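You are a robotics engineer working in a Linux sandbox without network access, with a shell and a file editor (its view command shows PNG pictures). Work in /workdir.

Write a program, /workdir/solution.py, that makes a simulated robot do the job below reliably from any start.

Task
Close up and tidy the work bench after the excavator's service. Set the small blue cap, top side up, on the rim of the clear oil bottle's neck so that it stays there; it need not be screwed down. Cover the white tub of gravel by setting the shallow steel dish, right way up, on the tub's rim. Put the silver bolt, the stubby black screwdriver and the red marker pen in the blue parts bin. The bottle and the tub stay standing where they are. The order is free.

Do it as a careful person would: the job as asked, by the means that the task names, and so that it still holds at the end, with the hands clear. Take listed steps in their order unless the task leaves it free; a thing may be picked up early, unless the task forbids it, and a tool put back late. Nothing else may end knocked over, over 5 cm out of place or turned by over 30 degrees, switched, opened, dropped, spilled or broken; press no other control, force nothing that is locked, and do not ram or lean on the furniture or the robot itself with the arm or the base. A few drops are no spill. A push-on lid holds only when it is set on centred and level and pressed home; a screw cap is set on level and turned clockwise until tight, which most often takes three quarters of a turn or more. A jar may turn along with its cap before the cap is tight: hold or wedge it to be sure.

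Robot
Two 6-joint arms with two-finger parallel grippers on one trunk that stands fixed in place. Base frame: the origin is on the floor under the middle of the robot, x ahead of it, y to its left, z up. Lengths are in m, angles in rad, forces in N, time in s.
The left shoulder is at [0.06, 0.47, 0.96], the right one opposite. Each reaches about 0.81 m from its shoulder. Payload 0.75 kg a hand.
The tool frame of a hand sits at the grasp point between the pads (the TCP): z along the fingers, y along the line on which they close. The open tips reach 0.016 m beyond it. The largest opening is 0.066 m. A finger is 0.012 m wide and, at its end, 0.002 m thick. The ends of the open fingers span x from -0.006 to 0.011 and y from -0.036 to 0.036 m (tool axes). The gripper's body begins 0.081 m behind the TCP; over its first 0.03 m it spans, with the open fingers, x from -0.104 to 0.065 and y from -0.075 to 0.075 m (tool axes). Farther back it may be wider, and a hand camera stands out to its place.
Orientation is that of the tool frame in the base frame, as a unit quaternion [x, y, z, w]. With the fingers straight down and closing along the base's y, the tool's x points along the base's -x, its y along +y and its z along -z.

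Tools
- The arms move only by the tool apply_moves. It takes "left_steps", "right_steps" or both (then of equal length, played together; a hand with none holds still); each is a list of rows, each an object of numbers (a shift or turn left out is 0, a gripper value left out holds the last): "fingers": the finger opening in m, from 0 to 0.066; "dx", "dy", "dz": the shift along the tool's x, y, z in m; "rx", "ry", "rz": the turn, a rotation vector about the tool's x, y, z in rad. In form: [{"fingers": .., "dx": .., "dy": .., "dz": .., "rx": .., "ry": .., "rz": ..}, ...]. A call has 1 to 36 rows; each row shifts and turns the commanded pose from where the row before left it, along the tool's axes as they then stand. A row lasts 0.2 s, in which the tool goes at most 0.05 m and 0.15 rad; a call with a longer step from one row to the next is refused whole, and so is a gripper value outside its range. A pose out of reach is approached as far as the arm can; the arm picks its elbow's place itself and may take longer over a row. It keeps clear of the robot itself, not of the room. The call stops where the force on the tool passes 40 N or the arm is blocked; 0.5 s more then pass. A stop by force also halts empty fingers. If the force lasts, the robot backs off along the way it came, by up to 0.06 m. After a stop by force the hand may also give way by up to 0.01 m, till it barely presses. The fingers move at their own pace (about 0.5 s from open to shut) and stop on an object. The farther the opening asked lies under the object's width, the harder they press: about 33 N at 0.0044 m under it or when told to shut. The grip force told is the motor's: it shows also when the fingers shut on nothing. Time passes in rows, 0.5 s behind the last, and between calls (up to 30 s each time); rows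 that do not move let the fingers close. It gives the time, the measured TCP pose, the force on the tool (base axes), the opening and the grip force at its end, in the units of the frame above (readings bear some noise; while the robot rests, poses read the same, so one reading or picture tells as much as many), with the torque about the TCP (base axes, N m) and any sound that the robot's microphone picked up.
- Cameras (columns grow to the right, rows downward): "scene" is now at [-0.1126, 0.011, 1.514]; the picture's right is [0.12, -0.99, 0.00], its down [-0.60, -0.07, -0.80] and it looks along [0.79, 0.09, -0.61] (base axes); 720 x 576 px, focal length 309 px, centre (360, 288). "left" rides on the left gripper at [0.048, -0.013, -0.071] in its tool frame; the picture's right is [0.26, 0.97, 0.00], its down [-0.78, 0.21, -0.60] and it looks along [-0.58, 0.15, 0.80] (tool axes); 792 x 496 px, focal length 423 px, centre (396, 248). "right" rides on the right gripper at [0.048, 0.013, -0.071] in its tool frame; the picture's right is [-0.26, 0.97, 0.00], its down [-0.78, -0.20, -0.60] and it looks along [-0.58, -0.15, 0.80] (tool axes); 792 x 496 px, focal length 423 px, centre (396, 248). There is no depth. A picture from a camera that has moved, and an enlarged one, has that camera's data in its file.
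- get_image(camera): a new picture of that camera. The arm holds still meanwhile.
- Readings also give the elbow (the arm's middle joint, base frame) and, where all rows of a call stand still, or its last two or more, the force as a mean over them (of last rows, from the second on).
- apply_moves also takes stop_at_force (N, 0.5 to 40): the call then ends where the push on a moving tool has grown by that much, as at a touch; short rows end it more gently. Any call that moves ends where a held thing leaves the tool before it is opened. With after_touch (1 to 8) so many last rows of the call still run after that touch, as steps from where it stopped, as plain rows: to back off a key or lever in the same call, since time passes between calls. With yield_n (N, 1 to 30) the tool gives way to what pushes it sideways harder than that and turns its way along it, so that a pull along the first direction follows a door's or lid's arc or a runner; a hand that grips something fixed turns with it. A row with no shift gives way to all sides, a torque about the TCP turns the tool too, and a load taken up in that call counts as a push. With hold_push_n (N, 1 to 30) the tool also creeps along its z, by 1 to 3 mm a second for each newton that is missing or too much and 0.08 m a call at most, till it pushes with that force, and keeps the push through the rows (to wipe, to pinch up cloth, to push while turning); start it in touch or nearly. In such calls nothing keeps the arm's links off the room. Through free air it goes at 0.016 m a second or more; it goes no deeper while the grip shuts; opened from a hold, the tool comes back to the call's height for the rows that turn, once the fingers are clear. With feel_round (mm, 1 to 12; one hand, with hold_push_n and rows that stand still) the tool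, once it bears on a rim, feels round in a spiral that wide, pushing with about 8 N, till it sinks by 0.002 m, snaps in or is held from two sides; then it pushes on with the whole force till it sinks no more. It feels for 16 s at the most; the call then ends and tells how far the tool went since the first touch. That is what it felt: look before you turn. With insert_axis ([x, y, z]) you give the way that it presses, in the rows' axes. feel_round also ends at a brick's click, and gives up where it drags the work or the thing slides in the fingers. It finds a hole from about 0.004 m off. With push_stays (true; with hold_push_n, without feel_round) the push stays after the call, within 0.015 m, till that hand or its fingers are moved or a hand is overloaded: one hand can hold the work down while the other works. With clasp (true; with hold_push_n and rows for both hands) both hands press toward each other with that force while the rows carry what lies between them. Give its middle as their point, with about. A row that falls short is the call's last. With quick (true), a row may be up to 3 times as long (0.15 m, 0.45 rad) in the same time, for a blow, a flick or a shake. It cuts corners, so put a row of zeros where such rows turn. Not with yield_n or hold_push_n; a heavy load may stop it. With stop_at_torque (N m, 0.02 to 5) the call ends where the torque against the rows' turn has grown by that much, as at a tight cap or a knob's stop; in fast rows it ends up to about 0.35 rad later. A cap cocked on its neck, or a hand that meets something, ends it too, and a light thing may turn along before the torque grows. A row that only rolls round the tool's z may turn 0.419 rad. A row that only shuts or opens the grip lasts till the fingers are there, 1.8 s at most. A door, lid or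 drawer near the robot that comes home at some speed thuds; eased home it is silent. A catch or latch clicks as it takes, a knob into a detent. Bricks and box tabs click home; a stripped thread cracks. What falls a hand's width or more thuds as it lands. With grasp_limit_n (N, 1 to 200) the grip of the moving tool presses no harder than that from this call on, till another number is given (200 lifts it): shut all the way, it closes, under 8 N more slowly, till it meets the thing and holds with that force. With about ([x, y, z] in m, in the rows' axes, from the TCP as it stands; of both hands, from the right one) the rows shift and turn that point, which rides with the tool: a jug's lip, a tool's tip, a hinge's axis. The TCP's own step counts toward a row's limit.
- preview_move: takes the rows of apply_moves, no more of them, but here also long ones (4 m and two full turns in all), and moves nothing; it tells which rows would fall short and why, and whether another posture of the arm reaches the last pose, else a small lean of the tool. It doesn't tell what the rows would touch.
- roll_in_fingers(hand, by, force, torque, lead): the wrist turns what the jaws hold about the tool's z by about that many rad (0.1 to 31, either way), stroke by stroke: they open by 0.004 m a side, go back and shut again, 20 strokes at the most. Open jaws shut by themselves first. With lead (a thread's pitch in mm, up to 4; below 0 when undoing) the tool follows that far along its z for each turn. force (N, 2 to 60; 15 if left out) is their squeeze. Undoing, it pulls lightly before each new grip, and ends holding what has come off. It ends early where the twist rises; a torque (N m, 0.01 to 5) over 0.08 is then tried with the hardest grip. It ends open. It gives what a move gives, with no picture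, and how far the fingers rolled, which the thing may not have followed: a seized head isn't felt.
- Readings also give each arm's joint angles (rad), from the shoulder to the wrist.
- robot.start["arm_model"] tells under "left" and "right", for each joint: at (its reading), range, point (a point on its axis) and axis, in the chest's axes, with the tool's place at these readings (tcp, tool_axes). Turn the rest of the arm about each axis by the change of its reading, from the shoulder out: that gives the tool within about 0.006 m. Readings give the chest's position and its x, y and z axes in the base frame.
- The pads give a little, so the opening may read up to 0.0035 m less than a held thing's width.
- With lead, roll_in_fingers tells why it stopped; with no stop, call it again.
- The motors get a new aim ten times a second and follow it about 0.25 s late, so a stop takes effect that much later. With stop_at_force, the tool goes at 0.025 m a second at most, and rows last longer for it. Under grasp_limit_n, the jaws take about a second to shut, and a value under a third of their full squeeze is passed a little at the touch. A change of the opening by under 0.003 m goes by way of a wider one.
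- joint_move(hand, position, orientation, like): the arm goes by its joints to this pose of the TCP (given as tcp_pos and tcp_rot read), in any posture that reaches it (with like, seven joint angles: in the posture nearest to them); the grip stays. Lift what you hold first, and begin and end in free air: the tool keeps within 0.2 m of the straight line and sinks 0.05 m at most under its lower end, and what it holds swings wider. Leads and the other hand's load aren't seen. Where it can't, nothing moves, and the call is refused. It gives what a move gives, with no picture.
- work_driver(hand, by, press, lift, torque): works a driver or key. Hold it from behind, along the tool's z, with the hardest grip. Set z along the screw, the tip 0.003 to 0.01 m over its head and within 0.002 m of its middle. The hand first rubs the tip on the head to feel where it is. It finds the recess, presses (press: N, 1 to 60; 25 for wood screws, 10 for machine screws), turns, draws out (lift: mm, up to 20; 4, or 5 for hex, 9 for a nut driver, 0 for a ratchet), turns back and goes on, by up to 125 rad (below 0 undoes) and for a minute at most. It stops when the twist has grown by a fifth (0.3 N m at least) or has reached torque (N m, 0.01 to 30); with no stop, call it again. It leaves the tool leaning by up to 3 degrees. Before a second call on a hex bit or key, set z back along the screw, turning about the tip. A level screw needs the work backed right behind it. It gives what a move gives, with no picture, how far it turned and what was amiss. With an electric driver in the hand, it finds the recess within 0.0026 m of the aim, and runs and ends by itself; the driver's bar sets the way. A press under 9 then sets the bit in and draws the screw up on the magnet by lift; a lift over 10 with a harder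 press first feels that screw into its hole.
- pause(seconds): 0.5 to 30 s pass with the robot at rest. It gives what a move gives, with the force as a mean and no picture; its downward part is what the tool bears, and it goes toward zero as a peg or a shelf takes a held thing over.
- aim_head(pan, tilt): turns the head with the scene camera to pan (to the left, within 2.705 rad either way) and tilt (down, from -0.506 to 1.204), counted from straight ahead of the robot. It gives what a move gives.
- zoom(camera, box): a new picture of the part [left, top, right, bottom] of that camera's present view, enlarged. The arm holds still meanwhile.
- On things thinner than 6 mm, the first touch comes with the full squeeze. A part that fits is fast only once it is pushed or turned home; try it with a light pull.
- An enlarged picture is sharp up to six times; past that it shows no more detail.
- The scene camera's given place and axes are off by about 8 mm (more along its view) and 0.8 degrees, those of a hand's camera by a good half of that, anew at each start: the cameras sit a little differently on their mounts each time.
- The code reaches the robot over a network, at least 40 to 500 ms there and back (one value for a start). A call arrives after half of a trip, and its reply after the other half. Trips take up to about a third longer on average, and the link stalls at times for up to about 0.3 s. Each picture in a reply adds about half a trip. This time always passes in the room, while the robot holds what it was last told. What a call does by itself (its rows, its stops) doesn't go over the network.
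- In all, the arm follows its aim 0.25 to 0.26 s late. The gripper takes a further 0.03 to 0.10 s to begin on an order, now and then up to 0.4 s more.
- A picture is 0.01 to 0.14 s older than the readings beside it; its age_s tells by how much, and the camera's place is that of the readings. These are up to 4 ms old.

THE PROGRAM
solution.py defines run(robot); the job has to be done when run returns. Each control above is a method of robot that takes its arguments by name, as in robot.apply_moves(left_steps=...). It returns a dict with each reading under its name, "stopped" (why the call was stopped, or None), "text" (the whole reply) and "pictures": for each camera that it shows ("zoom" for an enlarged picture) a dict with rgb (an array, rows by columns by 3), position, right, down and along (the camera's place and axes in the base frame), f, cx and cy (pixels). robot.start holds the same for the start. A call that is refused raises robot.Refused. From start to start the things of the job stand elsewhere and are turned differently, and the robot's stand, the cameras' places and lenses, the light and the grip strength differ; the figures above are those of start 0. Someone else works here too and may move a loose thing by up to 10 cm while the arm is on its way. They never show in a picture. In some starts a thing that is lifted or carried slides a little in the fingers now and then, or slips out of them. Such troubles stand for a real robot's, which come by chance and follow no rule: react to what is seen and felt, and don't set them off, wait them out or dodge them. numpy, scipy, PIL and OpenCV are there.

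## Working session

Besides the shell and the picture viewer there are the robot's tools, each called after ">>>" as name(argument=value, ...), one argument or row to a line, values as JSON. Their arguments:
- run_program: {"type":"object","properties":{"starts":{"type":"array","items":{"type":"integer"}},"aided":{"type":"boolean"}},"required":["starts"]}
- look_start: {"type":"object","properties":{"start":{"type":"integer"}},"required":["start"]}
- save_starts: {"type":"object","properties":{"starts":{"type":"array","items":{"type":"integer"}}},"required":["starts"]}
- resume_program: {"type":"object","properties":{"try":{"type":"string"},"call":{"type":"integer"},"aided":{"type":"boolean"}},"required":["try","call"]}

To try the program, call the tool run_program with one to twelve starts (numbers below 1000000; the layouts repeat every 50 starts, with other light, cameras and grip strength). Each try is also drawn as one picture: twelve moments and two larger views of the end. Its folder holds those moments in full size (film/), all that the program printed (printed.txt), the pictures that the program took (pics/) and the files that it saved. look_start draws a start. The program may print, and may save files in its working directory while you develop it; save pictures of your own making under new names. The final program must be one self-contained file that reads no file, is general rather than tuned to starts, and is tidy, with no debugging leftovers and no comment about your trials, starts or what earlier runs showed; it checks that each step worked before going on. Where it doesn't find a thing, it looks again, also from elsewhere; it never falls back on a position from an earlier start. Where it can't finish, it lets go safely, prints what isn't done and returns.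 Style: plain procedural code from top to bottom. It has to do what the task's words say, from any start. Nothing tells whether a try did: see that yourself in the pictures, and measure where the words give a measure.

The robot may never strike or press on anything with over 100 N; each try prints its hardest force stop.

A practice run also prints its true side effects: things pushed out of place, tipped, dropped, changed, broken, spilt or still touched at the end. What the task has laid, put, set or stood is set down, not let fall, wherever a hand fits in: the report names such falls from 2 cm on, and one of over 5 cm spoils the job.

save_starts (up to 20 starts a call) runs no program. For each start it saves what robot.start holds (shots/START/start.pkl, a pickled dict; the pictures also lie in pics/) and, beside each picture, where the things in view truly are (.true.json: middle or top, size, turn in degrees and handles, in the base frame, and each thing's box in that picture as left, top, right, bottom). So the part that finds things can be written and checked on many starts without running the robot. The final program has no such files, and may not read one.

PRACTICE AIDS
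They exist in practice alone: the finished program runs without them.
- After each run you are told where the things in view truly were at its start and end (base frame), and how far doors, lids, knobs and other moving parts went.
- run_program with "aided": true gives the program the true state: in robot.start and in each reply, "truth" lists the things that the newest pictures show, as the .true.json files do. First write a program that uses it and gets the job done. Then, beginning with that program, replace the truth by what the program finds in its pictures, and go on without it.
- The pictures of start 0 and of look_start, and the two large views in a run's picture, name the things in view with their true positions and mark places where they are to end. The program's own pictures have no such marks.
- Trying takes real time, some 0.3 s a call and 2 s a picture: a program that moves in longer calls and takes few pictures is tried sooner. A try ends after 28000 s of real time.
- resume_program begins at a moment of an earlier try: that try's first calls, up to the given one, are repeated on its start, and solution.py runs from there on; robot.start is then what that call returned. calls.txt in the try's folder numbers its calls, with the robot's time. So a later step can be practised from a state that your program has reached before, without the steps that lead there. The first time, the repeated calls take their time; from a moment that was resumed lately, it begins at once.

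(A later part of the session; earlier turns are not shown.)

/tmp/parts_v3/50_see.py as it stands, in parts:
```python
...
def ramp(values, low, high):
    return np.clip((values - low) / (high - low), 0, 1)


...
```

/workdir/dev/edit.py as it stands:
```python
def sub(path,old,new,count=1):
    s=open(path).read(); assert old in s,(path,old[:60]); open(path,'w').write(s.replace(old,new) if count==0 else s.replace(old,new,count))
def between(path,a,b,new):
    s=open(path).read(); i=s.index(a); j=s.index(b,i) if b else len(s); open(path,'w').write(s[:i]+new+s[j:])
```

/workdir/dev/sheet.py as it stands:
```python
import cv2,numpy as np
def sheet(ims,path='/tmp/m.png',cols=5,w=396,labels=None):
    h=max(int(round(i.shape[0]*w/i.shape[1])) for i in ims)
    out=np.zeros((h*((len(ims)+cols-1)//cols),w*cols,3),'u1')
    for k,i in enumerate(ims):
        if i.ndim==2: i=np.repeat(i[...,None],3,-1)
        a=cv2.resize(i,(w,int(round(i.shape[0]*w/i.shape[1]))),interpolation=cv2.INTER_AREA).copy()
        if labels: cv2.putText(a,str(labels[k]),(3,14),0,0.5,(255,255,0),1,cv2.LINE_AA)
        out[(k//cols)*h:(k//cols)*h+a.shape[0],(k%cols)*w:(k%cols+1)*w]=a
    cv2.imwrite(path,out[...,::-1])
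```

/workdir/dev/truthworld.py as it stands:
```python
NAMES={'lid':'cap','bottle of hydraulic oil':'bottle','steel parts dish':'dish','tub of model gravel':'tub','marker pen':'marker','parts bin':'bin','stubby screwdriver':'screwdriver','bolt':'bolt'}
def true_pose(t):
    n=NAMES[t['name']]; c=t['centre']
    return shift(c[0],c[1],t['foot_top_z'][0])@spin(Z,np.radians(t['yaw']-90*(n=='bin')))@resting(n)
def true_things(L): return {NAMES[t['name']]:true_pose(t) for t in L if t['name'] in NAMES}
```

```bash
cd /workdir/dev/parts; cat 60_plan.py 70_move.py
```

```text
# ---------------------------------------------------------------- planning
# Grips and ways of setting down are each described by a few values in -1..1, which are then
# searched for the least strain.

def way_to_grip(width, room, depth, bite, span, pitch, roll, twist=np.eye(4), handicap=0.0):
    """A grip by the width between the pads, the free room at each pad, how far the tips may and should go
    below the line of contact, the range of places along the thing, and the largest pitch and roll.

    With a twist, the fingers come at an angle to the thing and turn it into line as they shut."""
    return SimpleNamespace(width=width, room=room, depth=depth, bite=bite, span=span, pitch=pitch, roll=roll,
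                           twist=twist, handicap=handicap)


SKEWS = spin(Z, np.array([0.6, -0.6]))
GRIPS = {"cap": [way_to_grip(0.034, 0.008, 0.007, 0.007, (-4, 4), 0.85, 0.0)],
         "dish": [way_to_grip(0.004, 0.011, 0.012, 0.012, (-4, 4), 0.75, 0.0),
                  way_to_grip(0.004, 0.015, 0.012, 0.012, (-4, 4), 0.75, 0.0, spin(X, -0.4), 2.0)],
         "marker": [way_to_grip(0.017, 0.006, 0.0075, 0.0075, (-0.045, 0.045), 0.8, 0.45)],
         "screwdriver": [way_to_grip(0.035, 0.005, 0.014, 0.012, (-0.034, -0.024), 0.8, 0.55)]
         + [way_to_grip(0.035, 0.013, 0.014, 0.012, (-0.03, -0.024), 0.8, 0.55, skew, 3.0) for skew in SKEWS],
         "bolt": [way_to_grip(0.0095, 0.005, 0.006, 0.006, (-0.008, 0.004), 0.8, 0.4),
                  way_to_grip(0.058, 0.004, 0.0055, 0.0055, None, 0.8, 0.0, handicap=0.5)]
         + [way_to_grip(0.0095, 0.011, 0.006, 0.006, (-0.004, 0.004), 0.8, 0.4, skew, 2.0) for skew in SKEWS]}
BACK_OFF = 0.028
# Random values are raised to these powers, so that most first guesses are nearly level and low.
BIAS = np.array([1, 1, 3, 1, 1, 1, 1, 3, 3, 3])


def open_gap(grip):
    return min(grip.width + 2 * grip.room, FULL_GAP)


def grip_pose(name, grip, values):
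    """From four values: the open tool's pose in the thing's frame, the thing's pose in the shut tool, and strains."""
    low, high = grip.span or (0, 0)
    place = low + (high - low) * (values[:, 0] + 1) / 2
    pitch, roll = values[:, 1] * grip.pitch, values[:, 2] * grip.roll
    if name == "cap":
        contact = spin(Z, place) @ shift(z=0.01)
    elif name == "dish":
        contact = spin(Z, place) @ shift(y=DISH_RADIUS - 0.002, z=DISH_HEIGHT) @ spin(X, -DISH_FLARE) @ shift(z=-0.011)
    else:
        contact = shift(x=place) @ spin(Y, -np.arcsin(resting(name)[0, 2])) @ spin(Z, 0.0 if grip.span else np.pi / 2)
    bite = (grip.depth - (open_gap(grip) / 2 + 0.002) * np.abs(np.sin(roll))) / np.cos(roll)
    beyond = (np.minimum(bite, grip.bite) - 0.006 * np.abs(np.sin(pitch))) / np.cos(pitch)
    tool = (spin(X, roll) @ spin(Y, pitch) @ DOWN @ spin(Z, np.pi * (values[:, 3] > 0))
            @ shift(x=-PAD_MIDDLE, z=beyond - TIP))
    terms = [np.maximum(1 - (bite - 0.002) / (min(grip.depth, 0.009) - 0.002), 0), 0.5 * np.abs(values[:, 1]),
             np.abs(place) / 0.1 * (name == "marker")]
    return contact @ grip.twist @ tool, np.linalg.inv(contact @ tool), np.stack(terms, -1)


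def backed_off(tool, distance=BACK_OFF):
    """The tool pose drawn back as nearly upward as open fingers can go past what lies between them."""
    upward = np.array([0, 0, 1]) - tool[..., :3, Y] * tool[..., 2:3, Y]
    return shift(*np.moveaxis(upward * distance / length(upward)[..., None], -1, 0)) @ tool


def visit_strains(world, arm, name, grip, tools, held=None, ignore=()):
    """The strains of being at these tool poses with open fingers, and of backing off from there."""
    terms = strains(world, arm, tools, open_gap(grip), None if held is None else name, held, (name, *ignore))
    leaving = strains(world, arm, backed_off(tools), open_gap(grip), ignore=(name, *ignore))
    terms[:, :4] = np.maximum(terms[:, :4], leaving - [0.1, 0, 0, 0])
    sideways = ramp((tools @ arm.mount)[:, 2, Z], -0.7, 0.2)
    return np.c_[terms, sideways]


def set_down_pose(world, arm, name, grip, held, site, values):
    """The thing's pose when it is let go at a site, and the strains of that, from six values."""
    turned = spin(Z, 1.2 * np.pi * values[:, 0])
    if site in SEAT_HEIGHT:
        pose, terms = seat_of(world, site) @ turned, []
    elif site == "bench":
        area = world.free_area
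        places = (area.min_bound + area.max_bound + values[:, 1:3] * (area.max_bound - area.min_bound)) / 2
        pose = shift(*places.T, BENCH) @ turned @ resting(name)
        outside = carried(pose, HULLS[name])[..., :2] @ area.equations[:, :2].T + area.equations[:, 2]
        terms = [np.maximum(1 + outside.max((1, 2)) / 0.01, 0), 2.0 * over_bin(world, pose)]
    else:
        pose = (world.things["bin"] @ shift(*(values[:, 1:3] * (BIN_HALF - 0.02)).T) @ turned
                @ spin(Y, 0.6 * values[:, 3]) @ spin(X, 0.9 * values[:, 4]))
        lowest = carried(pose, HULLS[name])[..., Z].min(-1)
        tips = carried(pose @ np.linalg.inv(held), hand_points(open_gap(grip)))[..., Z].min(-1)
        pose = shift(z=BENCH + BIN_FLOOR + 0.002 + 0.04 * np.abs(values[:, 5]) - np.minimum(lowest, tips)) @ pose
        fall = pose[:, 2, 3] - BENCH - BIN_FLOOR - resting(name)[2, 3]
        room = room_to_lie(world, name, laid_down(world, name, pose))
        terms = [np.sqrt(np.maximum(fall, 0) / 0.038)] * 5 + [ramp(fall, 0.011, 0.019)] * 2
        terms += [np.maximum(fall / 0.02 - 0.9, 0)] + [ramp(-room, -0.008, 0.004)] * 4
    ignore = [site] if site in SEAT_HEIGHT else []
    return pose, np.column_stack([visit_strains(world, arm, name, grip, pose @ np.linalg.inv(held), held, ignore), *terms])


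def optimise(terms_of, values, random, rounds, crowd=100):
    """Differential evolution from these first values; gives the best values, their cost and worst strain."""
    costs = cost_of(terms_of(values))
    best = np.argsort(costs)[:crowd]
    values, costs = values[best], costs[best]
    for _ in range(rounds):
        leader = values[np.argsort(costs)[random.integers(crowd // 5, size=crowd)]]
        a, b = values[random.integers(crowd, size=(2, crowd))]
        trial = values + random.uniform(0.2, 0.9, (crowd, 1)) * (leader - values + a - b)
        trial = np.where(random.random(values.shape) < 0.85, np.clip(trial, -1, 1), values)
        trial_costs = cost_of(terms_of(trial))
        better = trial_costs < costs
        values[better], costs[better] = trial[better], trial_costs[better]
    best = values[[costs.argmin()]]
    return best, costs.min(), terms_of(best).max()


def scattered(world, values, count):
    return np.clip(values + world.random.normal(0, 0.03, (count, values.size)) * (np.arange(count) > 0)[:, None], -1, 1)


def plan_legs(world, name, legs):
    """The first leg of the easiest way to move a thing by these legs, each an arm, a grip and a site."""
    def terms_of(values):
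        pose, terms = world.things[name], []
        for (arm, grip, site), part in zip(legs, np.split(values, len(legs), 1)):
            tool, held, grip_terms = grip_pose(name, grip, part[:, :4])
            terms += [grip_terms, visit_strains(world, arm, name, grip, pose @ tool, ignore=bases_under(world, name))]
            pose, end_terms = set_down_pose(world, arm, name, grip, held, site, part[:, 4:])
            terms.append(end_terms)
        return np.hstack(terms)

    first = world.random.uniform(-1, 1, (1500, 10 * len(legs))) ** np.tile(BIAS, len(legs))
    if len(legs) == 1 and name in world.second_legs:
        first[:30] = scattered(world, world.second_legs[name], 30)
    values, cost, worst = optimise(terms_of, first, world.random, 70 * len(legs))
    arm, grip, site = legs[0]
    tool, held, _ = grip_pose(name, grip, values[:, :4])
    return SimpleNamespace(name=name, legs=legs, arm=arm, grip=grip, site=site, tool=tool[0], held=held[0],
                           ending=values[:, 4:10], rest=values[:, 10:], cost=cost + grip.handicap + 2 * (len(legs) - 1),
                           worst=worst, limit=max(worst, 1.03) + 0.12, terms=terms_of(values)[0])


def plan_move(world, name, limit):
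    """A plan that takes a thing to its goal or, if that is too hard, to a better place on the bench."""
    def hands_near(thing):
        return [hand for hand in HANDS if length(world.things[thing][:2, 3] - SHOULDER[hand][:2]) < 0.84]

    goal, plans = GOALS[name], []
    for grip, by_bench in product(GRIPS[name], (False, True)):
        for first, last in product(hands_near(name), hands_near(goal)):
            if by_bench:
                legs = [(world.arms[first], grip, "bench"), (world.arms[last], GRIPS[name][0], goal)]
                plans.append(plan_legs(world, name, legs))
            elif first == last:
                plans += [plan_legs(world, name, [(world.arms[first], grip, goal)]) for _ in range(2)]
        if any(plan.worst < 1.03 and plan.cost < 5 + grip.handicap for plan in plans):
            break
    else:
        plans += [plan_legs(world, name, plan.legs) for plan in sorted(plans, key=lambda plan: plan.cost)[:3] * 2]
    world.tried = plans
    best = min((plan for plan in plans if plan.worst < limit), key=lambda plan: plan.cost, default=None)
    if best and best.site == "bench":
        world.second_legs[name] = best.rest
    return best


def adapt_ending(world, plan):
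    """Plan the setting down anew for how things lie now, keeping near the old plan if that can be."""
    arm, old = plan.arm, plan.ending

    def terms_of(values):
        terms = set_down_pose(world, arm, plan.name, plan.grip, arm.load_pose, plan.site, values)[1]
        return np.c_[terms, np.minimum(np.abs(values - old) / 0.15, 1) * 0.7]

    plan.ending, _, worst = optimise(terms_of, scattered(world, old, 200), world.random, 15)
    if worst > plan.limit - 0.05:
        plan.ending, _, worst = optimise(terms_of, world.random.uniform(-1, 1, (1500, 6)) ** BIAS[4:], world.random, 60)
    if worst > plan.limit:
        raise Setback(f"the {plan.name} cannot be set down there with this grip")
    return set_down_pose(world, arm, plan.name, plan.grip, arm.load_pose, plan.site, plan.ending)[0][0]


# ---------------------------------------------------------------- getting about

PARK = np.array([0.0, -0.14, 1.39, 0.0, 1.9, 0.0])
MIRROR = {"left": np.ones(6), "right": np.array([-1, 1, 1, -1, 1, -1])}
# Postures of the left arm, all high above the things, that show the bench from many sides.
SURVEY = np.array([PARK,
                   [-0.1, 0.38, 0.8, -0.8, 1.92, -0.63],
                   [-0.5, 0.24, 1.03, 0.55, 1.35, -2.5],
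                   [-0.78, -0.38, 1.62, 0.32, 1.42, 0.12],
                   [-0.95, 0.38, 0.8, 0.8, 2.04, 1.98],
                   [-0.5, 0.27, 0.99, -0.35, 1.22, 2.15],
                   [0.05, 0.05, 1.3, -0.6, 1.35, 2.75]])
CLIMB_STEP = 0.014
SIDESTEPS = lattice(*[(0, -1, 1)] * 5).reshape(-1, 5)


def lowest_point(arm, tool):
    points = hand_points(arm.gap)
    if arm.load:
        points = np.vstack([points, carried(arm.load_pose, HULLS[arm.load])])
    return carried(tool, points)[..., Z].min(-1)


def climb(world, arm, poses, level, ignore):
    """Extend a list of tool poses upward to this level, leaning and sidestepping where that helps."""
    turns = nudge(np.c_[np.zeros((len(SIDESTEPS), 3)), 0.07 * SIDESTEPS[:, 2:]])
    while lowest_point(arm, poses[-1]) < level and len(poses) < 30:
        options = turns @ poses[-1]
        options[:, :3, 3] = poses[-1][:3, 3] + np.c_[0.008 * SIDESTEPS[:, :2], np.full(len(SIDESTEPS), CLIMB_STEP)]
        terms = strains(world, arm, options, arm.gap, arm.load, arm.load_pose, ignore, 0.03)
        poses.append(options[np.argmin(cost_of(terms) + 0.03 * np.abs(SIDESTEPS).sum(1))])


def through(arm, poses):
    return [joints for start, end in zip(poses, poses[1:]) for joints in straight(arm, start, end)]


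def rise(world, arm, height, ignore=()):
    poses = [tool_now(arm)]
    climb(world, arm, poses, lowest_point(arm, poses[0]) + height, ignore)
    follow(world, arm, through(arm, poses), 0.07)


def joint_line(start, end):
    return np.linspace(start, end, int(np.abs(end - start).max() / 0.03) + 2)[1:]


def apart(one, other):
    """About how far the parts of the hand are from each other in two tool poses."""
    step = step_between(one, other)
    return length(step[..., :3]) + 0.08 * length(step[..., 3:])


def route(world, arm, goal, ignore=()):
    """Joint readings that lead up from here, across at the lowest safe level and down to the goal."""
    up, down = [tool_now(arm)], [goal]
    lowest = min(max(lowest_point(arm, up[0]), lowest_point(arm, goal)), BENCH + BIN_HEIGHT + 0.04)
    for level in np.arange(lowest - CLIMB_STEP, BENCH + 0.3, CLIMB_STEP):
        climb(world, arm, up, level, ignore)
        climb(world, arm, down, level, ignore)
        across = joint_line(*joints_for(arm, np.array([up[-1], down[-1]])))
        tools = true_tool(arm, across)
        terms = strains(world, arm, tools, arm.gap, arm.load, arm.load_pose, room=0.04)
        floor = np.clip(level - 0.04, BENCH + 0.02, BENCH + 0.15)
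        clear = terms[:, 2:].max() < 0.5 and lowest_point(arm, tools).min() > floor
        if clear or apart(up[-1], down[-1]) < 0.03:
            return np.array([*through(arm, up), *across, *through(arm, down[::-1])])
    raise Setback(f"the {arm.hand} arm has no free way")


def park(world, arm):
    if np.abs(arm.joints - PARK).max() > 0.1:
        follow(world, arm, route(world, arm, true_tool(arm, PARK)), 0.2)


def tour(world, postures):
    """Pictures from both hands in these postures, headed by one of the whole bench from the head."""
    views = []
    for arm in world.arms.values():
        for joints in postures * MIRROR[arm.hand]:
            follow(world, arm, joint_line(arm.joints, joints), 0.22)
            views.append(hand_view(world, arm))
        follow(world, arm, joint_line(arm.joints, PARK), 0.22)
    return [bench_view(world)] + views


def survey(world):
    """Picture the bench from many sides, and calibrate cameras and arms."""
    arms = list(world.arms.values())
    world.robot.aim_head(pan=0.0, tilt=0.76)
    for arm in arms:
        follow(world, arm, joint_line(arm.joints, PARK), 0.2)
        set_fingers(world, arm, FULL_GAP)
    scene, *views = tour(world, SURVEY)
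    world.bench_map, world.bench = bench_pattern(scene, MAP_GRID)[0], bench_colour(scene)
    for reach in (45, 6):
        for view in views:
            register(world, view, reach)
        if not all(arm.sightings for arm in arms):
            raise Setback("the hand cameras could not be matched to the bench")
        calibrate(world, arms, with_scene=True)
    scene.pose = scene_camera(world)
    for view in views:
        view.pose = hand_camera(view.arm, view.joints)
    for arm in arms:
        arm.bench = np.median([bench_colour(view) for view in views if view.arm is arm], 0)
    return [scene] + views
```

```bash
cd /workdir/dev/parts; cat 80_job.py; cat ../tail_log.py; cat ../plantest.py; cat ../routetest.py; cat ../final.py
```

```text
# ---------------------------------------------------------------- the job

# For each kind of site: how high over its end pose a thing is checked and let go, and how exactly.
HEIGHTS = {"bin": (0.004, 0.0, 0.003), "bench": (0.012, 0.0, 0.002), "tub": (0.018, 0.001, 0.002),
           "bottle": (CAP_HOLLOW + 0.012, CAP_HOLLOW, 0.0007)}


def approach(world, arm, name, aim, ignore):
    """Go to the tool pose that aim gives, stopping on the way to look at a thing and to aim anew."""
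    halt = BIN_HEIGHT if name == "bin" else 0.08
    for _ in range(10):
        goal = aim()
        if apart(tool_now(arm), goal) < 0.009:
            return
        path = route(world, arm, goal, ignore)
        left = length(true_tool(arm, path)[:, :3, 3] - goal[:3, 3])
        if left.max() > halt + 0.04:
            follow(world, arm, path[:np.flatnonzero(left > halt)[-1] + 1], 0.16)
        else:
            follow(world, arm, path, 0.07)
            settle(world, arm, goal, 0.004)
        look(world, arm, name)
    raise Setback(f"the {arm.hand} hand does not get to the {name}")


def holds(plan):
    return max(plan.grip.width - 0.007, 0.002) < plan.arm.gap < plan.grip.width + 0.006


def check_grip(plan):
    if not holds(plan):
        raise Setback(f"the {plan.name} is not in the fingers")


def pick_up(world, plan):
    arm, name = plan.arm, plan.name
    under = bases_under(world, name)

    def aim():
        tool = world.things[name] @ plan.tool
        if visit_strains(world, arm, name, plan.grip, tool[None], ignore=under).max() > plan.limit:
            raise Setback(f"the {name} has to be gripped in another way")
        return tool

    set_fingers(world, arm, open_gap(plan.grip))
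    approach(world, arm, name, lambda: backed_off(aim()), [name, *under])
    settle(world, arm, backed_off(aim()), 0.003)
    move_straight(world, arm, backed_off(aim(), 0.003))
    look(world, arm, name)
    if apart(tool_now(arm), aim()) > 0.012:
        raise Setback(f"the {name} is not between the fingers")
    settle(world, arm, aim(), 0.0012 if name in ("bolt", "cap") else 0.002)
    set_fingers(world, arm, 0.0)
    check_grip(plan)
    arm.load, arm.load_pose = name, np.linalg.inv(tool_now(arm)) @ world.things[name] @ plan.tool @ plan.held
    move_straight(world, arm, shift(z=0.025) @ tool_now(arm))
    check_grip(plan)


def let_go(world, plan):
    """Open the fingers and take the hand away."""
    arm, name = plan.arm, plan.name
    if arm.load:
        world.things[name] = tool_now(arm) @ arm.load_pose
        bases, flat = bases_under(world, name), laid_down(world, name, world.things[name][None])
        if bases:
            world.things[name] = seat_of(world, bases[0])
        elif room_to_lie(world, name, flat) > -0.002:
            world.things[name] = flat[0]
        if not holds(plan):
            world.lost.add(name)
    set_fingers(world, arm, open_gap(plan.grip))
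    arm.load = None
    if lowest_point(arm, tool_now(arm)) < BENCH + 0.21:
        move_straight(world, arm, backed_off(tool_now(arm)))


def set_down(world, plan):
    arm, name = plan.arm, plan.name
    hover, release, within = HEIGHTS[plan.site]

    def aim(height):
        check_grip(plan)
        return shift(z=height) @ adapt_ending(world, plan) @ np.linalg.inv(arm.load_pose)

    watched = name if plan.site == "bench" else plan.site
    look(world, arm, watched)
    approach(world, arm, watched, lambda: aim(hover), [plan.site] * (plan.site in SEAT_HEIGHT))
    if plan.site == "bottle":
        settle(world, arm, aim(release + 0.003), 0.0015)
        look(world, arm, watched)
    settle(world, arm, aim(release), within)
    check_grip(plan)
    let_go(world, plan)
    rise(world, arm, 0.025, [name])
    look(world, arm, name)
    if plan.site != "bench" and not is_done(world, name):
        raise Setback(f"the {name} did not stay where it was put")


def lower_and_let_go(world, plan):
    """The last resort: set the load down on whatever is under it."""
    arm = plan.arm
    lowest = carried(tool_now(arm) @ arm.load_pose, HULLS[plan.name])[:, Z].min()
    drop = min(lowest, lowest_point(arm, tool_now(arm))) - support(world, tool_now(arm)[None, :3, 3])[0]
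    attempt(move_straight, world, arm, shift(z=-drop) @ tool_now(arm), 0.03)
    let_go(world, plan)


def attempt(step, *arguments):
    """Take a step; say whether it went through."""
    try:
        step(*arguments)
    except Setback as setback:
        print(f"Setback: {setback}.")
        return False
    return True


def carry_out(world, plan):
    """Move one thing. Whatever happens, the hand ends empty."""
    arm = plan.arm
    for other in world.arms.values():
        if other is not arm:
            park(world, other)
    done = attempt(pick_up, world, plan)
    for site in (plan.site, plan.site, "bench", "bench"):
        if arm.load and holds(plan) and site not in world.lost:
            plan.site = site
            if not done:
                attempt(rise, world, arm, 0.02)
            done = attempt(set_down, world, plan)
    if arm.load and holds(plan):
        lower_and_let_go(world, plan)
    elif not done:
        let_go(world, plan)


def take_stock(world):
    """With the arms out of the way, check on every thing and search for those that are not to be seen."""
    for arm in world.arms.values():
        park(world, arm)
    views = [bench_view(world)]
    for name in LOOKS:
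        if name not in world.lost:
            track(world, name, views, False)
    doubted = [name for name in LOOKS if name in world.lost or merit(world, name, views, world.things[name])[0] < -0.15]
    if doubted:
        views = tour(world, SURVEY[1::2])
        for name in doubted:
            if name in world.things:
                track(world, name, views, True)
            if name in world.lost or merit(world, name, views, world.things[name])[0] < 0:
                search(world, name, views, 0.15 if name in world.lost else 0.4)


def next_plan(world, tries):
    for limit, (name, base) in product((1.03, 1.3), GOALS.items()):
        if tries[name] < 6 and not is_done(world, name) and not {name, base} & world.lost:
            plan = plan_move(world, name, limit)
            if plan:
                tries[name] += 1
                return plan
    return None


def tidy_bench(world):
    views = survey(world)
    for name in LOOKS:
        search(world, name, views)
    if not world.things:
        raise Setback("none of the things is to be seen")
    world.free_area = ConvexHull(np.vstack([carried(pose, HULLS[name])[:, :2] for name, pose in world.things.items()]))
    tries, sought, checked = dict.fromkeys(GOALS, 0), set(), False
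    while True:
        plan = None if world.lost - sought else next_plan(world, tries)
        if plan:
            attempt(carry_out, world, plan)
            checked = False
        elif checked:
            return
        else:
            attempt(take_stock, world)
            sought, checked = set(world.lost), True


def run(robot):
    world = SimpleNamespace(robot=robot, arms={hand: new_arm(hand, robot.start) for hand in HANDS},
                            scene_given=None, scene_error=np.zeros(6), things={}, lost=set(LOOKS), second_legs={},
                            random=np.random.default_rng(0))
    attempt(tidy_bench, world)
    for name, base in GOALS.items():
        if not is_done(world, name):
            print(f"Not done: the {name} is not {'in' if base == 'bin' else 'on'} the {base}.")

# ======== development tail: logging only
import pickle, time
np.set_printoptions(precision=1, suppress=True, linewidth=200)
LOG = []; TRUTH = {}; FRESH = []; CLOCK = [0.0]; NOTES = open('notes.txt', 'w'); COUNT = [0]; T0 = [0]
def note(*a, loud=False):
    s = f'[{COUNT[0]} t={CLOCK[0]:.0f} c={time.process_time() - T0[0]:.0f}] ' + ' '.join(f'{x:.2f}' if isinstance(x, float) else str(x) for x in a)
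    NOTES.write(s + '\n'); NOTES.flush()
    if loud: _print(s, flush=True)
_print = print
def print(*a): note(*a, loud=True)
class Spy:
    def __init__(s, r): s.r = r; s.start = r.start; s.Refused = r.Refused; s.take(r.start)
    def take(s, rep):
        if rep.get('pictures'):
            FRESH[:] = rep.get('truth', [])
            for t in FRESH: TRUTH[t['name']] = t
        CLOCK[0] = rep.get('time', CLOCK[0])
    def __getattr__(s, k):
        def f(**kw):
            rep = getattr(s.r, k)(**kw); s.take(rep); COUNT[0] += 1
            t = rep.get('text', '')
            if 'sound' in t or 'heard' in t or rep.get('stopped'): note('   TEXT', rep.get('stopped'), [l[:120] for l in t.split('\n') if 'sound' in l or 'heard' in l])
            return rep
        return f
PENDING = []
def keep(world, tag):
    for view, truth, fresh, n in PENDING:
        d = dict(vars(view)); d['rgb'] = cv2.imencode('.png', view.rgb, [cv2.IMWRITE_PNG_COMPRESSION, 1])[1]
        d['arm'] = view.arm and view.arm.hand
        d.update(scene_given=world.scene_given, scene_error=world.scene_error, tag=tag, n=n, truth=truth, fresh=fresh, things=dict(world.things), before=dict(BEFORE), lost=set(world.lost), scene_bench=getattr(world, 'bench', None),
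                 arms={h: dict(joints=view.postures[h][0], gap=view.postures[h][1], load=a.load, load_pose=a.load_pose, error=a.error, mount=a.mount, bench=a.bench) for h, a in world.arms.items()})
        LOG.append(d)
    PENDING.clear()
BEFORE = {}
def wrap(name, after=None, before=None):
    f = globals()[name]
    def g(*a, **k):
        if before: before(*a, **k)
        r = None
        try:
            r = f(*a, **k); return r
        finally:
            if after: after(r, *a, **k)
    globals()[name] = g
def pend(v, *a):
    if v is not None: PENDING.append((v, dict(TRUTH), [t['name'] for t in FRESH], COUNT[0]))
for _n in ('hand_view', 'scene_close_up', 'bench_view'): wrap(_n, pend)
def tr(n):
    return next((t for t in TRUTH.values() if NAMES.get(t['name']) == n), None)
def centre(n, p): return (p @ shift(z=0 if n in RESTING else HULLS[n][:, 2].max() / 2))[:3, 3]
def err(w, n):
    t = tr(n)
    return '' if t is None else f"err {(centre(n, w.things[n]) - t['centre']) * 1000} z {t['centre'][2] * 1000:.0f} tilt {t['tilt']}"
def after_look(r, w, arm, name):
    views = [p[0] for p in PENDING]; keep(w, name)
    s = ''
    for n in dict.fromkeys([name] + [arm.load] * bool(arm.load)):
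        R = [merit(w, n, [v], w.things[n]) for v in views]
        st = step_between(BEFORE[n], w.things[n]) if n != arm.load else step_between(BEFORE['lp'], arm.load_pose)
        s += f' | {n} ' + ' '.join('%.2f/%.1f' % x for x in R) + f' moved {length(st[:3]) * 1000:.1f}mm {np.degrees(length(st[3:])):.0f}d ' + err(w, n)
    for n in w.things:
        if n not in (name, arm.load) and n in BEFORE and apart(BEFORE[n], w.things[n]) > 0.004: s += f' | ALSO {n} {length((BEFORE[n] - w.things[n])[:3, 3]) * 1000:.0f}mm ' + err(w, n)
    note('  look', len(LOG) - 2, 'tcp', (tool_now(arm)[:3, 3] * 1000).round(), 'gap %.1f' % (arm.gap * 1000), s, w.lost or '')
def before_look(w, arm, name): BEFORE.clear(); BEFORE.update(w.things, lp=arm.load_pose)
wrap('look', after_look, before_look)
wrap('survey', lambda r, w: keep(w, 'survey'))
wrap('take_stock', lambda r, w: (keep(w, 'stock'), note('stock', w.lost, {n: bool(is_done(w, n)) for n in GOALS})))
wrap('search', lambda r, w, n, views, *a: note(' search', n, n in w.lost and 'LOST' or '%.2f/%.1f ' % merit(w, n, views, w.things[n]) + err(w, n)))
wrap('plan_move', lambda p, w, n, lim: note('PLAN', n, *((p.arm.hand, p.site, 'g%d' % [g is p.grip for g in GRIPS[n]].index(True), 'cost', float(p.cost), 'worst', float(p.worst), 'lean', np.degrees(np.arccos(-(w.things[n] @ p.tool)[2, 2])).round()) if p else ('NONE', [(round(q.cost, 1), round(q.worst, 2), int(q.terms.argmax())) for q in w.tried]))))
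wrap('settle', lambda r, w, arm, tool, *a: note('    settle', step_between(tool, tool_now(arm))[:3] * 1000))
wrap('set_fingers', lambda r, w, arm, gap: note('    fingers', '%.1f -> %.1f' % (gap * 1000, arm.gap * 1000)))
_run = run
def run(robot):
    T0[0] = time.process_time(); t1 = time.time()
    try:
        _run(Spy(robot))
    finally:
        pickle.dump(LOG, open('log.pkl', 'wb')); print('end: real', round(time.time() - t1), 'views', len(LOG))
exec(open('/workdir/dev/load.py').read())
from layouts import truth
s=pickle.load(open('/workdir/shots/0/start.pkl','rb'))
np.set_printoptions(precision=1)
for n in eval(sys.argv[1]):
    w=SimpleNamespace(things=true_things(truth(n).values()),random=np.random.default_rng(0),arms={h:new_arm(h,s) for h in HANDS},lost=set(),second_legs={}); t0=time.time(); line=f'{n:2d}'
    if len(w.things)<8: print(n,'missing',set(LOOKS)-set(w.things)); 
    w.free_area=ConvexHull(np.vstack([carried(p,HULLS[k])[:,:2] for k,p in w.things.items()]))
    for name in GOALS:
        if name not in w.things: continue
        line+=f' | {name[:4]}'
        for leg in range(3):
            p=plan_move(w,name,1.3)
            if p is None:
                q=min(w.tried,key=lambda p:p.cost); line+=f' XXX({q.arm.hand[0]} {q.cost:.0f} t{q.terms.argmax()} {q.worst:.2f})'; break
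            e=set_down_pose(w,p.arm,name,p.grip,p.held,p.site,p.ending)[0][0]
            line+=f' {p.arm.hand[0]}{p.cost:4.1f}'+'g%d'%[g is p.grip for g in GRIPS[name]].index(True)+('>' if p.site=='bench' else '')
            if p.site=='bin':
                line+=f' f{(e[2,3]-BENCH-BIN_FLOOR-resting(name)[2,3])*1000:2.0f}'+('S' if clearance(w,carried(laid_down(w,name,e[None]),HULLS[name]),(name,'bin'),None)[0]<0 else '')
                e=shift(e[0,3],e[1,3],BENCH+BIN_FLOOR)@spin(Z,np.arctan2(e[1,0],e[0,0]))@resting(name)
            w.things[name]=e
            if p.site!='bench': break
    print(line,f'{time.time()-t0:.0f}s',flush=True)
exec(open('/workdir/dev/load.py').read())
from layouts import truth
s=pickle.load(open('/workdir/shots/0/start.pkl','rb'))
np.set_printoptions(precision=1)
def go(w,arm,goal,ignore):
    try: path=route(w,arm,goal,ignore)
    except Setback:
        arm.joints=joints_for(arm,goal); return ' NOWAY'
    T=true_tool(arm,path); S=strains(w,arm,T,arm.gap,arm.load,arm.load_pose,ignore); arm.joints=path[-1]
    m=S.max(0); out=''
    for k,x in enumerate(m):
        if x>1.04: out+=f' !{"RJCBL"[k]}{x:.2f}'
    step=np.abs(np.diff(path,axis=0)).max() if len(path)>1 else 0
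    if step>0.15: out+=f' !jump{step:.2f}'
    return out
for n in eval(sys.argv[1]):
    w=SimpleNamespace(things=true_things(truth(n).values()),random=np.random.default_rng(n),arms={h:new_arm(h,s) for h in HANDS},lost=set(),second_legs={}); t0=time.time(); line=f'{n:2d}'
    for a in w.arms.values(): a.joints=PARK; a.error=np.r_[w.random.normal(size=9)*ARM_SPREAD[:9],np.zeros(6)]
    w.free_area=ConvexHull(np.vstack([carried(p,HULLS[k])[:,:2] for k,p in w.things.items()]))
    for name in GOALS:
        if name not in w.things: continue
        line+=f' | {name[:4]}'
        for leg in range(3):
            p=plan_move(w,name,1.3)
            if p is None:
                q=min(w.tried,key=lambda p:p.cost); line+=f' XXX({q.arm.hand[0]} {q.cost:.0f} t{q.terms.argmax()} {q.worst:.2f})'; break
            arm=p.arm
            for o in w.arms.values():
                if o is not arm and np.abs(o.joints-PARK).max()>.1: line+=go(w,o,true_tool(o,PARK),())
            e=set_down_pose(w,arm,name,p.grip,p.held,p.site,p.ending)[0][0]
            line+=f' {arm.hand[0]}{p.cost:.1f}'+('g%d'%[g is p.grip for g in GRIPS[name]].index(True)).replace('g0','')+('>' if p.site=='bench' else '')
            arm.gap=open_gap(p.grip); T=w.things[name]@p.tool
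            line+=go(w,arm,backed_off(T),[name])
            arm.joints=joints_for(arm,shift(z=.025)@T); arm.load,arm.load_pose,arm.gap=name,p.held,p.grip.width
            line+=go(w,arm,shift(z=HEIGHTS[p.site][0])@e@np.linalg.inv(p.held),[p.site]*(p.site in SEAT_HEIGHT)).lower()
            arm.load=None; arm.gap=open_gap(p.grip); arm.joints=joints_for(arm,backed_off(e@np.linalg.inv(p.held)))
            if p.site=='bin':
                line+=f' f{(e[2,3]-BENCH-BIN_FLOOR-resting(name)[2,3])*1000:.0f}'
                e=laid_down(w,name,e[None]); line+='S'*int(room_to_lie(w,name,e)[0]<0); e=e[0]
            w.things[name]=e
            U=[tool_now(arm)]; climb(w,arm,U,lowest_point(arm,U[0])+.025,[name]); arm.joints=joints_for(arm,U[-1])
            if p.site!='bench': break
    print(line,f'{time.time()-t0:.0f}s',flush=True)
exec(open('/workdir/dev/replay.py').read())
import os
# last true state of each thing, in the bin's frame
for run in [os.path.basename(p) for pat in sys.argv[1:] for p in sorted(glob.glob('/workdir/runs/'+pat))]:
    v=readlog(run)[-1]; B=np.linalg.inv(true_pose(tr(v,'bin'))); s=run
    for n in ('marker','screwdriver','bolt'):
        p=carried(B,np.array([tr(v,n)['centre']]))[0]; s+=' %s%s'%(n[0],'ok' if abs(p[0])<.11 and abs(p[1])<.07 and p[2]<.03 else ' BAD %s'%p)
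    for a,b in (('dish','tub'),('cap','bottle')):
        d=np.subtract(tr(v,a)['centre'],tr(v,b)['centre'])*1000; s+=' | %s %.0f z%.0f t%s'%(a,length(d[:2]),d[2],tr(v,a)['tilt'])
    print(s)
```

```bash
cd /workdir/dev; cp -r parts /tmp/parts_v4; (python plantest.py 'range(0,20)' > /tmp/plan_a0.txt 2>&1 &) ; python plantest.py 'range(20,40)' > /tmp/plan_a1.txt 2>&1; sleep 20; cat /tmp/plan_a0.txt /tmp/plan_a1.txt; cat load.py | head -40
```

```text
Still running in the background as job /tmp/bash_jobs.1000/4bce5a5b02da (pid 6244).
```

```bash
cat /tmp/bash_jobs.1000/4bce5a5b02da/stdout
```

```text
 0 | mark l 2.8g0 f 4 | scre l 3.6g0 f 6 | bolt l 1.3g0 f 2 | dish l 1.1g0 | cap r 0.0g0 28s
 1 | mark l 2.5g0 f 7 | scre l 0.8g0 f 4 | bolt l 2.5g0 f 3 | dish r 0.2g0 | cap r 0.2g0 28s
 2 | mark l18.1g0> l10.4g0 f25 | scre l 4.8g0 f 7 | bolt XXX(l 19 t10 1.31) | dish r 0.7g0 | cap r 0.0g0 152s
 3 | mark l 2.7g0 f 8 | scre l 0.8g0 f 4 | bolt l 0.5g0 f 2 | dish r 0.5g0 | cap r 0.1g0 35s
 4 | mark l 2.5g0 f 9 | scre l 0.5g0 f 3 | bolt l 2.1g0 f 7 | dish l 0.6g0 | cap r 0.0g0 24s
 5 | mark l 2.8g0 f 8 | scre l 3.7g0 f 7 | bolt l 2.6g0 f 6 | dish r 1.2g0 | cap r 0.0g0 21s
 6 | mark l 2.8g0 f 9 | scre l 0.5g0 f 3 | bolt l 0.8g0 f 3 | dish l 0.9g0 | cap r 0.0g0 17s
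 7 | mark l 2.2g0 f 5 | scre l 0.5g0 f 3 | bolt l 1.2g0 f 2 | dish r 0.4g0 | cap r 0.0g0 17s
 8 | mark l 2.3g0 f 5 | scre l 0.6g0 f 4 | bolt l 1.6g0 f 3 | dish l 0.1g0 | cap r 0.2g0 18s
 9 | mark l 2.4g0 f 5 | scre l 1.4g0 f 3 | bolt r 2.9g0> l 0.9g0 f 2 | dish r 0.0g0 | cap r 0.0g0 57s
10 | mark l 2.9g0 f11 | scre l 0.6g0 f 3 | bolt l 1.5g0 f 2 | dish r 0.5g0 | cap r 0.0g0 16s
11 | mark l 2.5g0 f 6 | scre l 0.9g0 f 3 | bolt l 2.2g0 f 6 | dish r 1.0g0 | cap r 0.0g0 14s
12 | mark l 2.1g0 f 2 | scre l 1.2g0 f 5 | bolt l 1.3g0 f 3 | dish r 0.6g0 | cap r 0.0g0 27s
13 | mark l 2.9g0 f 9 | scre l 1.5g0 f 8 | bolt l 1.0g0 f 3 | dish l 0.5g0 | cap r 0.2g0 21s
14 | mark l 2.5g0 f 9 | scre l 1.0g0 f 4 | bolt l 1.4g0 f 5 | dish l 0.4g0 | cap r 0.1g0 18s
15 | mark l 2.3g0 f 3 | scre l 1.6g0 f 9 | bolt l 3.6g0 f12 | dish r 0.9g0 | cap r 0.0g0 19s
16 | mark l 2.6g0 f 6 | scre l 0.6g0 f 3 | bolt l 1.6g0 f 5 | dish l 2.2g0> r 0.0g0 | cap r 0.1g0 53s
17 | mark l 3.9g0 f11 | scre l 2.7g0 f12 | bolt l 4.4g0 f13 | dish r 0.9g0 | cap r 0.2g0 21s
18 | mark l 2.5g0 f 5 | scre l 0.6g0 f 3 | bolt l 1.0g0 f 3 | dish l 0.0g0 | cap r 0.0g0 19s
19 | mark l 2.1g0 f 5 | scre l 1.3g0 f 3 | bolt l 9.3g1 f 6 | dish l 1.1g0 | cap r 0.3g0 119s
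20 | mark l 2.0g0 f 2 | scre l 0.6g0 f 3 | bolt l 1.5g0 f 4 | dish r 0.5g0 | cap r 0.0g0 20s
21 | mark l 3.0g0 f 5 | scre l 1.8g0 f 4 | bolt l 2.6g0 f 5 | dish l 2.2g0 | cap r 0.0g0 21s
22 | mark l 2.1g0 f 4 | scre l 0.6g0 f 3 | bolt l 0.9g0 f 3 | dish r 0.5g0 | cap r 1.3g0 18s
23 | mark l 2.6g0 f 3 | scre l 1.4g0 f 5 | bolt l 1.7g0 f 4 | dish l 1.8g0 | cap r 0.2g0 19s
24 | mark l 2.4g0 f 7 | scre l 1.1g0 f 3 | bolt l 1.1g0 f 2 | dish r 0.6g0 | cap r 0.1g0 28s
25 | mark l 2.4g0 f 4 | scre l 0.6g0 f 3 | bolt l 1.1g0 f 3 | dish l 2.6g0> r 0.0g0 | cap r 0.0g0 39s
26 | mark l 2.6g0 f 7 | scre l 0.5g0 f 3 | bolt l 3.7g0 f13 | dish r 0.0g0 | cap r 0.0g0 24s
27 | mark l 4.9g0 f18 | scre l 3.7g0 f11 | bolt l 2.6g0 f13 | dish l 2.6g0> r 0.1g0 | cap r 0.0g0 52s
28 | mark l 3.8g0 f 9 | scre l 1.6g0 f 3 | bolt l 5.8g0 f16 | dish l 3.0g0> r 0.0g0 | cap r 0.1g0 118s
29 | mark l 3.2g0 f 9 | scre l 1.4g0 f 4 | bolt l 2.1g0 f 5 | dish l 2.4g0> r 0.0g0 | cap r 0.0g0 34s
30 | mark l 2.6g0 f 5 | scre l 1.4g0 f 3 | bolt l 1.2g0 f 3 | dish l 2.0g0> r 0.0g0 | cap r 0.1g0 45s
31 | mark l 2.6g0 f 7 | scre l 0.6g0 f 3 | bolt l 1.6g0 f 4 | dish l 0.6g0 | cap r 0.0g0 16s
32 | mark l 2.4g0 f 3 | scre l 0.6g0 f 4 | bolt l 2.9g0 f 2 | dish l 3.7g0> r 0.0g0 | cap r 0.1g0 47s
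33 | mark l 4.5g0 f11 | scre l 3.9g0 f15 | bolt l 7.7g0 f10 | dish l 3.1g0 | cap r 0.1g0 106s
34 | mark l 2.3g0 f 4 | scre l 0.5g0 f 3 | bolt l 2.4g0 f 9 | dish r 0.1g0 | cap r 0.0g0 17s
35 | mark l 2.1g0 f 4 | scre l 1.1g0 f 4 | bolt l 1.3g0 f 4 | dish r 0.3g0 | cap r 0.1g0 26s
36 | mark l 4.8g0 f14 | scre l 1.9g0 f 6 | bolt l 7.1g0 f27 | dish l 1.0g0 | cap r 0.1g0 104s
37 | mark l 4.5g0 f16 | scre l 4.4g0 f 7 | bolt l 1.7g0 f 4 | dish r 0.2g0 | cap r 0.6g0 22s
38 | mark l 4.0g0 f 9 | scre l 3.1g0 f 7 | bolt l 4.9g0 f12 | dish l 1.6g0 | cap r 2.6g0 41s
39 | mark l 2.3g0 f 5 | scre l 0.7g0 f 3 | bolt l 2.0g0 f 9 | dish l 0.4g0 | cap r 0.0g0 17s
import glob,pickle,sys,time,json
sys.path.insert(0,'/workdir/dev')
for _f in sorted(glob.glob('/workdir/dev/parts/[0-8]*.py')): exec(compile(open(_f).read(),_f,'exec'))
np.set_printoptions(precision=3,suppress=True,linewidth=200)
from sheet import sheet
exec(open('/workdir/dev/truthworld.py').read())
def readlog(run):
    L=pickle.load(open(f'/workdir/runs/{run}/log.pkl','rb')); out=[]
    for d in L:
        v=SimpleNamespace(**d); v.png=v.rgb; v.rgb=None; v.hand=v.arm; out.append(v)
    return out
def img(v):
    if v.rgb is None: v.rgb=cv2.imdecode(v.png,1)
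    return v.rgb
def draw(im,v,P,col=(255,0,0),closed=False,dots=False):
    uv=np.round(project(v,P).clip(-9999,9999)*16).astype('i4')
    if dots:
        for p in uv: cv2.circle(im,tuple(map(int,p)),24,col,-1,cv2.LINE_AA,4)
    else: cv2.polylines(im,[uv],closed,col,1,cv2.LINE_AA,4)
def rebuild(L,v,base=None):
    """a world and a usable view for log entry v"""
    arms={h:SimpleNamespace(hand=h,**a) for h,a in v.arms.items()}
    new=hasattr(v,'before')
    w=SimpleNamespace(arms=arms,things=dict(v.things) if new else true_things(v.truth.values()),random=np.random.default_rng(0),lost=set(),bench=getattr(v,'scene_bench',None))
    img(v); v.arm=arms[v.hand] if v.hand else None
    v.postures={h:(a.joints,a.gap) for h,a in arms.items()}
    v.bench=None if new else bench_colour(v)
    if new and v.tag=='survey':
        for a in arms.values(): a.bench=getattr(a,'bench',None)
    return w
def pair(L,i):
    w=rebuild(L,L[i+1]); rebuild(L,L[i]); L[i].arm=w.arms[L[i].hand]
    return w,L[i].arm,[L[i+1],L[i]]
def overlay(w,v,name,pose,grain=0.0008,size=300,margin=0.008):
    P=windows(w,[v],name,pose,margin,grain)
    if not P: return None
    P=P[0]; c,sh,o=evidence(name,P,pose[None]); px,_,fit,vis,_,sp,sf,sv=DEBUG
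    k=size/max(P.rgb.shape[:2]); im=np.zeros((size,size,3),'u1'); b=cv2.resize(P.rgb,None,fx=k,fy=k,interpolation=cv2.INTER_CUBIC)[:size,:size]; im[:b.shape[0],:b.shape[1]]=b
    for p,f,ok in zip((px[0]+.5)*k-.5,fit[0],vis[0]):
        if ok: cv2.circle(im,tuple(map(int,np.round(p*16))),20,(0,255,0) if f>0.5 else (255,255,0) if f>0.25 else (255,0,0),-1,cv2.LINE_AA,4)
```

```bash
cd /workdir/dev; python - <<'E'
from edit import *
sub('parts/60_plan.py','''    sideways = ramp((tools @ arm.mount)[:, 2, Z], -0.7, 0.2)
    return np.c_[terms, sideways]''','''    sideways = ramp((tools @ arm.mount)[:, 2, Z], -0.7, 0.2)
    return np.column_stack([terms, sideways] + [ramp(terms[:, 0], 0.75, 1.0)] * 4)''',1)
E
(python plantest.py '[2,6,11,19,21,23,33,36]' > /tmp/plan_b0.txt 2>&1 &) ; timeout 560 python plantest.py '[0,5,16,17,27,28,32,37,38]' > /tmp/plan_b1.txt 2>&1; cat /tmp/plan_b0.txt /tmp/plan_b1.txt; ls /workdir/shots/2 /workdir/shots/2/pics
```

```text
 2 | mark l17.9g0> l14.5g0 f12 | scre l 5.6g0 f 8 | bolt l23.3g0 f32 | dish r 0.7g0 | cap r 0.0g0 184s
 6 | mark l 2.8g0 f 9 | scre l 0.5g0 f 2 | bolt l 0.9g0 f 3 | dish l 0.9g0 | cap r 0.0g0 19s
11 | mark l 2.5g0 f11 | scre l 1.4g0 f 4 | bolt l 3.0g0 f12 | dish r 1.0g0 | cap r 0.0g0 15s
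19 | mark l 2.4g0 f 4 | scre l 1.6g0 f 4 | bolt l14.0g1> l 0.6g0 f 2 | dish l 1.1g0 | cap r 0.3g0 114s
21 | mark l 3.1g0 f 3 | scre l 1.1g0 f 5 | bolt l 3.2g0 f 6 | dish l 2.6g0 | cap r 0.0g0 19s
23 | mark l 2.9g0 f 9 | scre l 0.9g0 f 4 | bolt l 1.7g0 f 5 | dish l 3.4g0 | cap r 0.2g0 17s
 0 | mark l 2.6g0 f 3 | scre l 3.2g0 f 5 | bolt l 2.8g0 f 8 | dish l 1.1g0 | cap r 0.0g0 26s
 5 | mark l 2.6g0 f11 | scre l 4.1g0 f12 | bolt l 2.0g0 f 6 | dish r 1.3g0 | cap r 0.0g0 19s
16 | mark l 2.1g0 f 2 | scre l 1.0g0 f 4 | bolt l 0.5g0 f 2 | dish l 2.2g0> r 0.0g0 | cap r 0.1g0 56s
17 | mark l 3.1g0 f 7 | scre l 3.7g0 f13 | bolt l 4.1g0 f 9 | dish r 0.9g0 | cap r 0.2g0 19s
27 | mark l 4.6g0 f17 | scre l 3.9g0 f11 | bolt l 2.9g0 f 9 | dish l 2.6g0> r 0.1g0 | cap r 0.0g0 48s
28 | mark l 3.9g0 f 8 | scre l 2.9g0 f 7 | bolt l 5.6g1 f 8 | dish l 2.9g0> r 0.1g0 | cap r 0.1g0 110s
32 | mark l 2.6g0 f 4 | scre l 0.6g0 f 4 | bolt r 4.7g0> l 0.8g0 f 2 | dish l 4.1g0> r 0.0g0 | cap r 0.1g0 65s
37 | mark l 3.5g0 f 6 | scre l 3.5g0 f 5 | bolt l 3.2g0 f11 | dish r 0.2g0 | cap r 0.6g0 25s
38 | mark l 5.1g0> l 3.0g0 f 2 | scre l 6.7g1 f12 | bolt l 4.6g1 f13 | dish l 2.4g0 | cap r 4.5g0 72s
/workdir/shots/2:
pics
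start.pkl

/workdir/shots/2/pics:
000_left.json
000_left.png
000_left.true.json
000_right.json
000_right.png
000_right.true.json
000_scene.json
000_scene.png
000_scene.true.json
```

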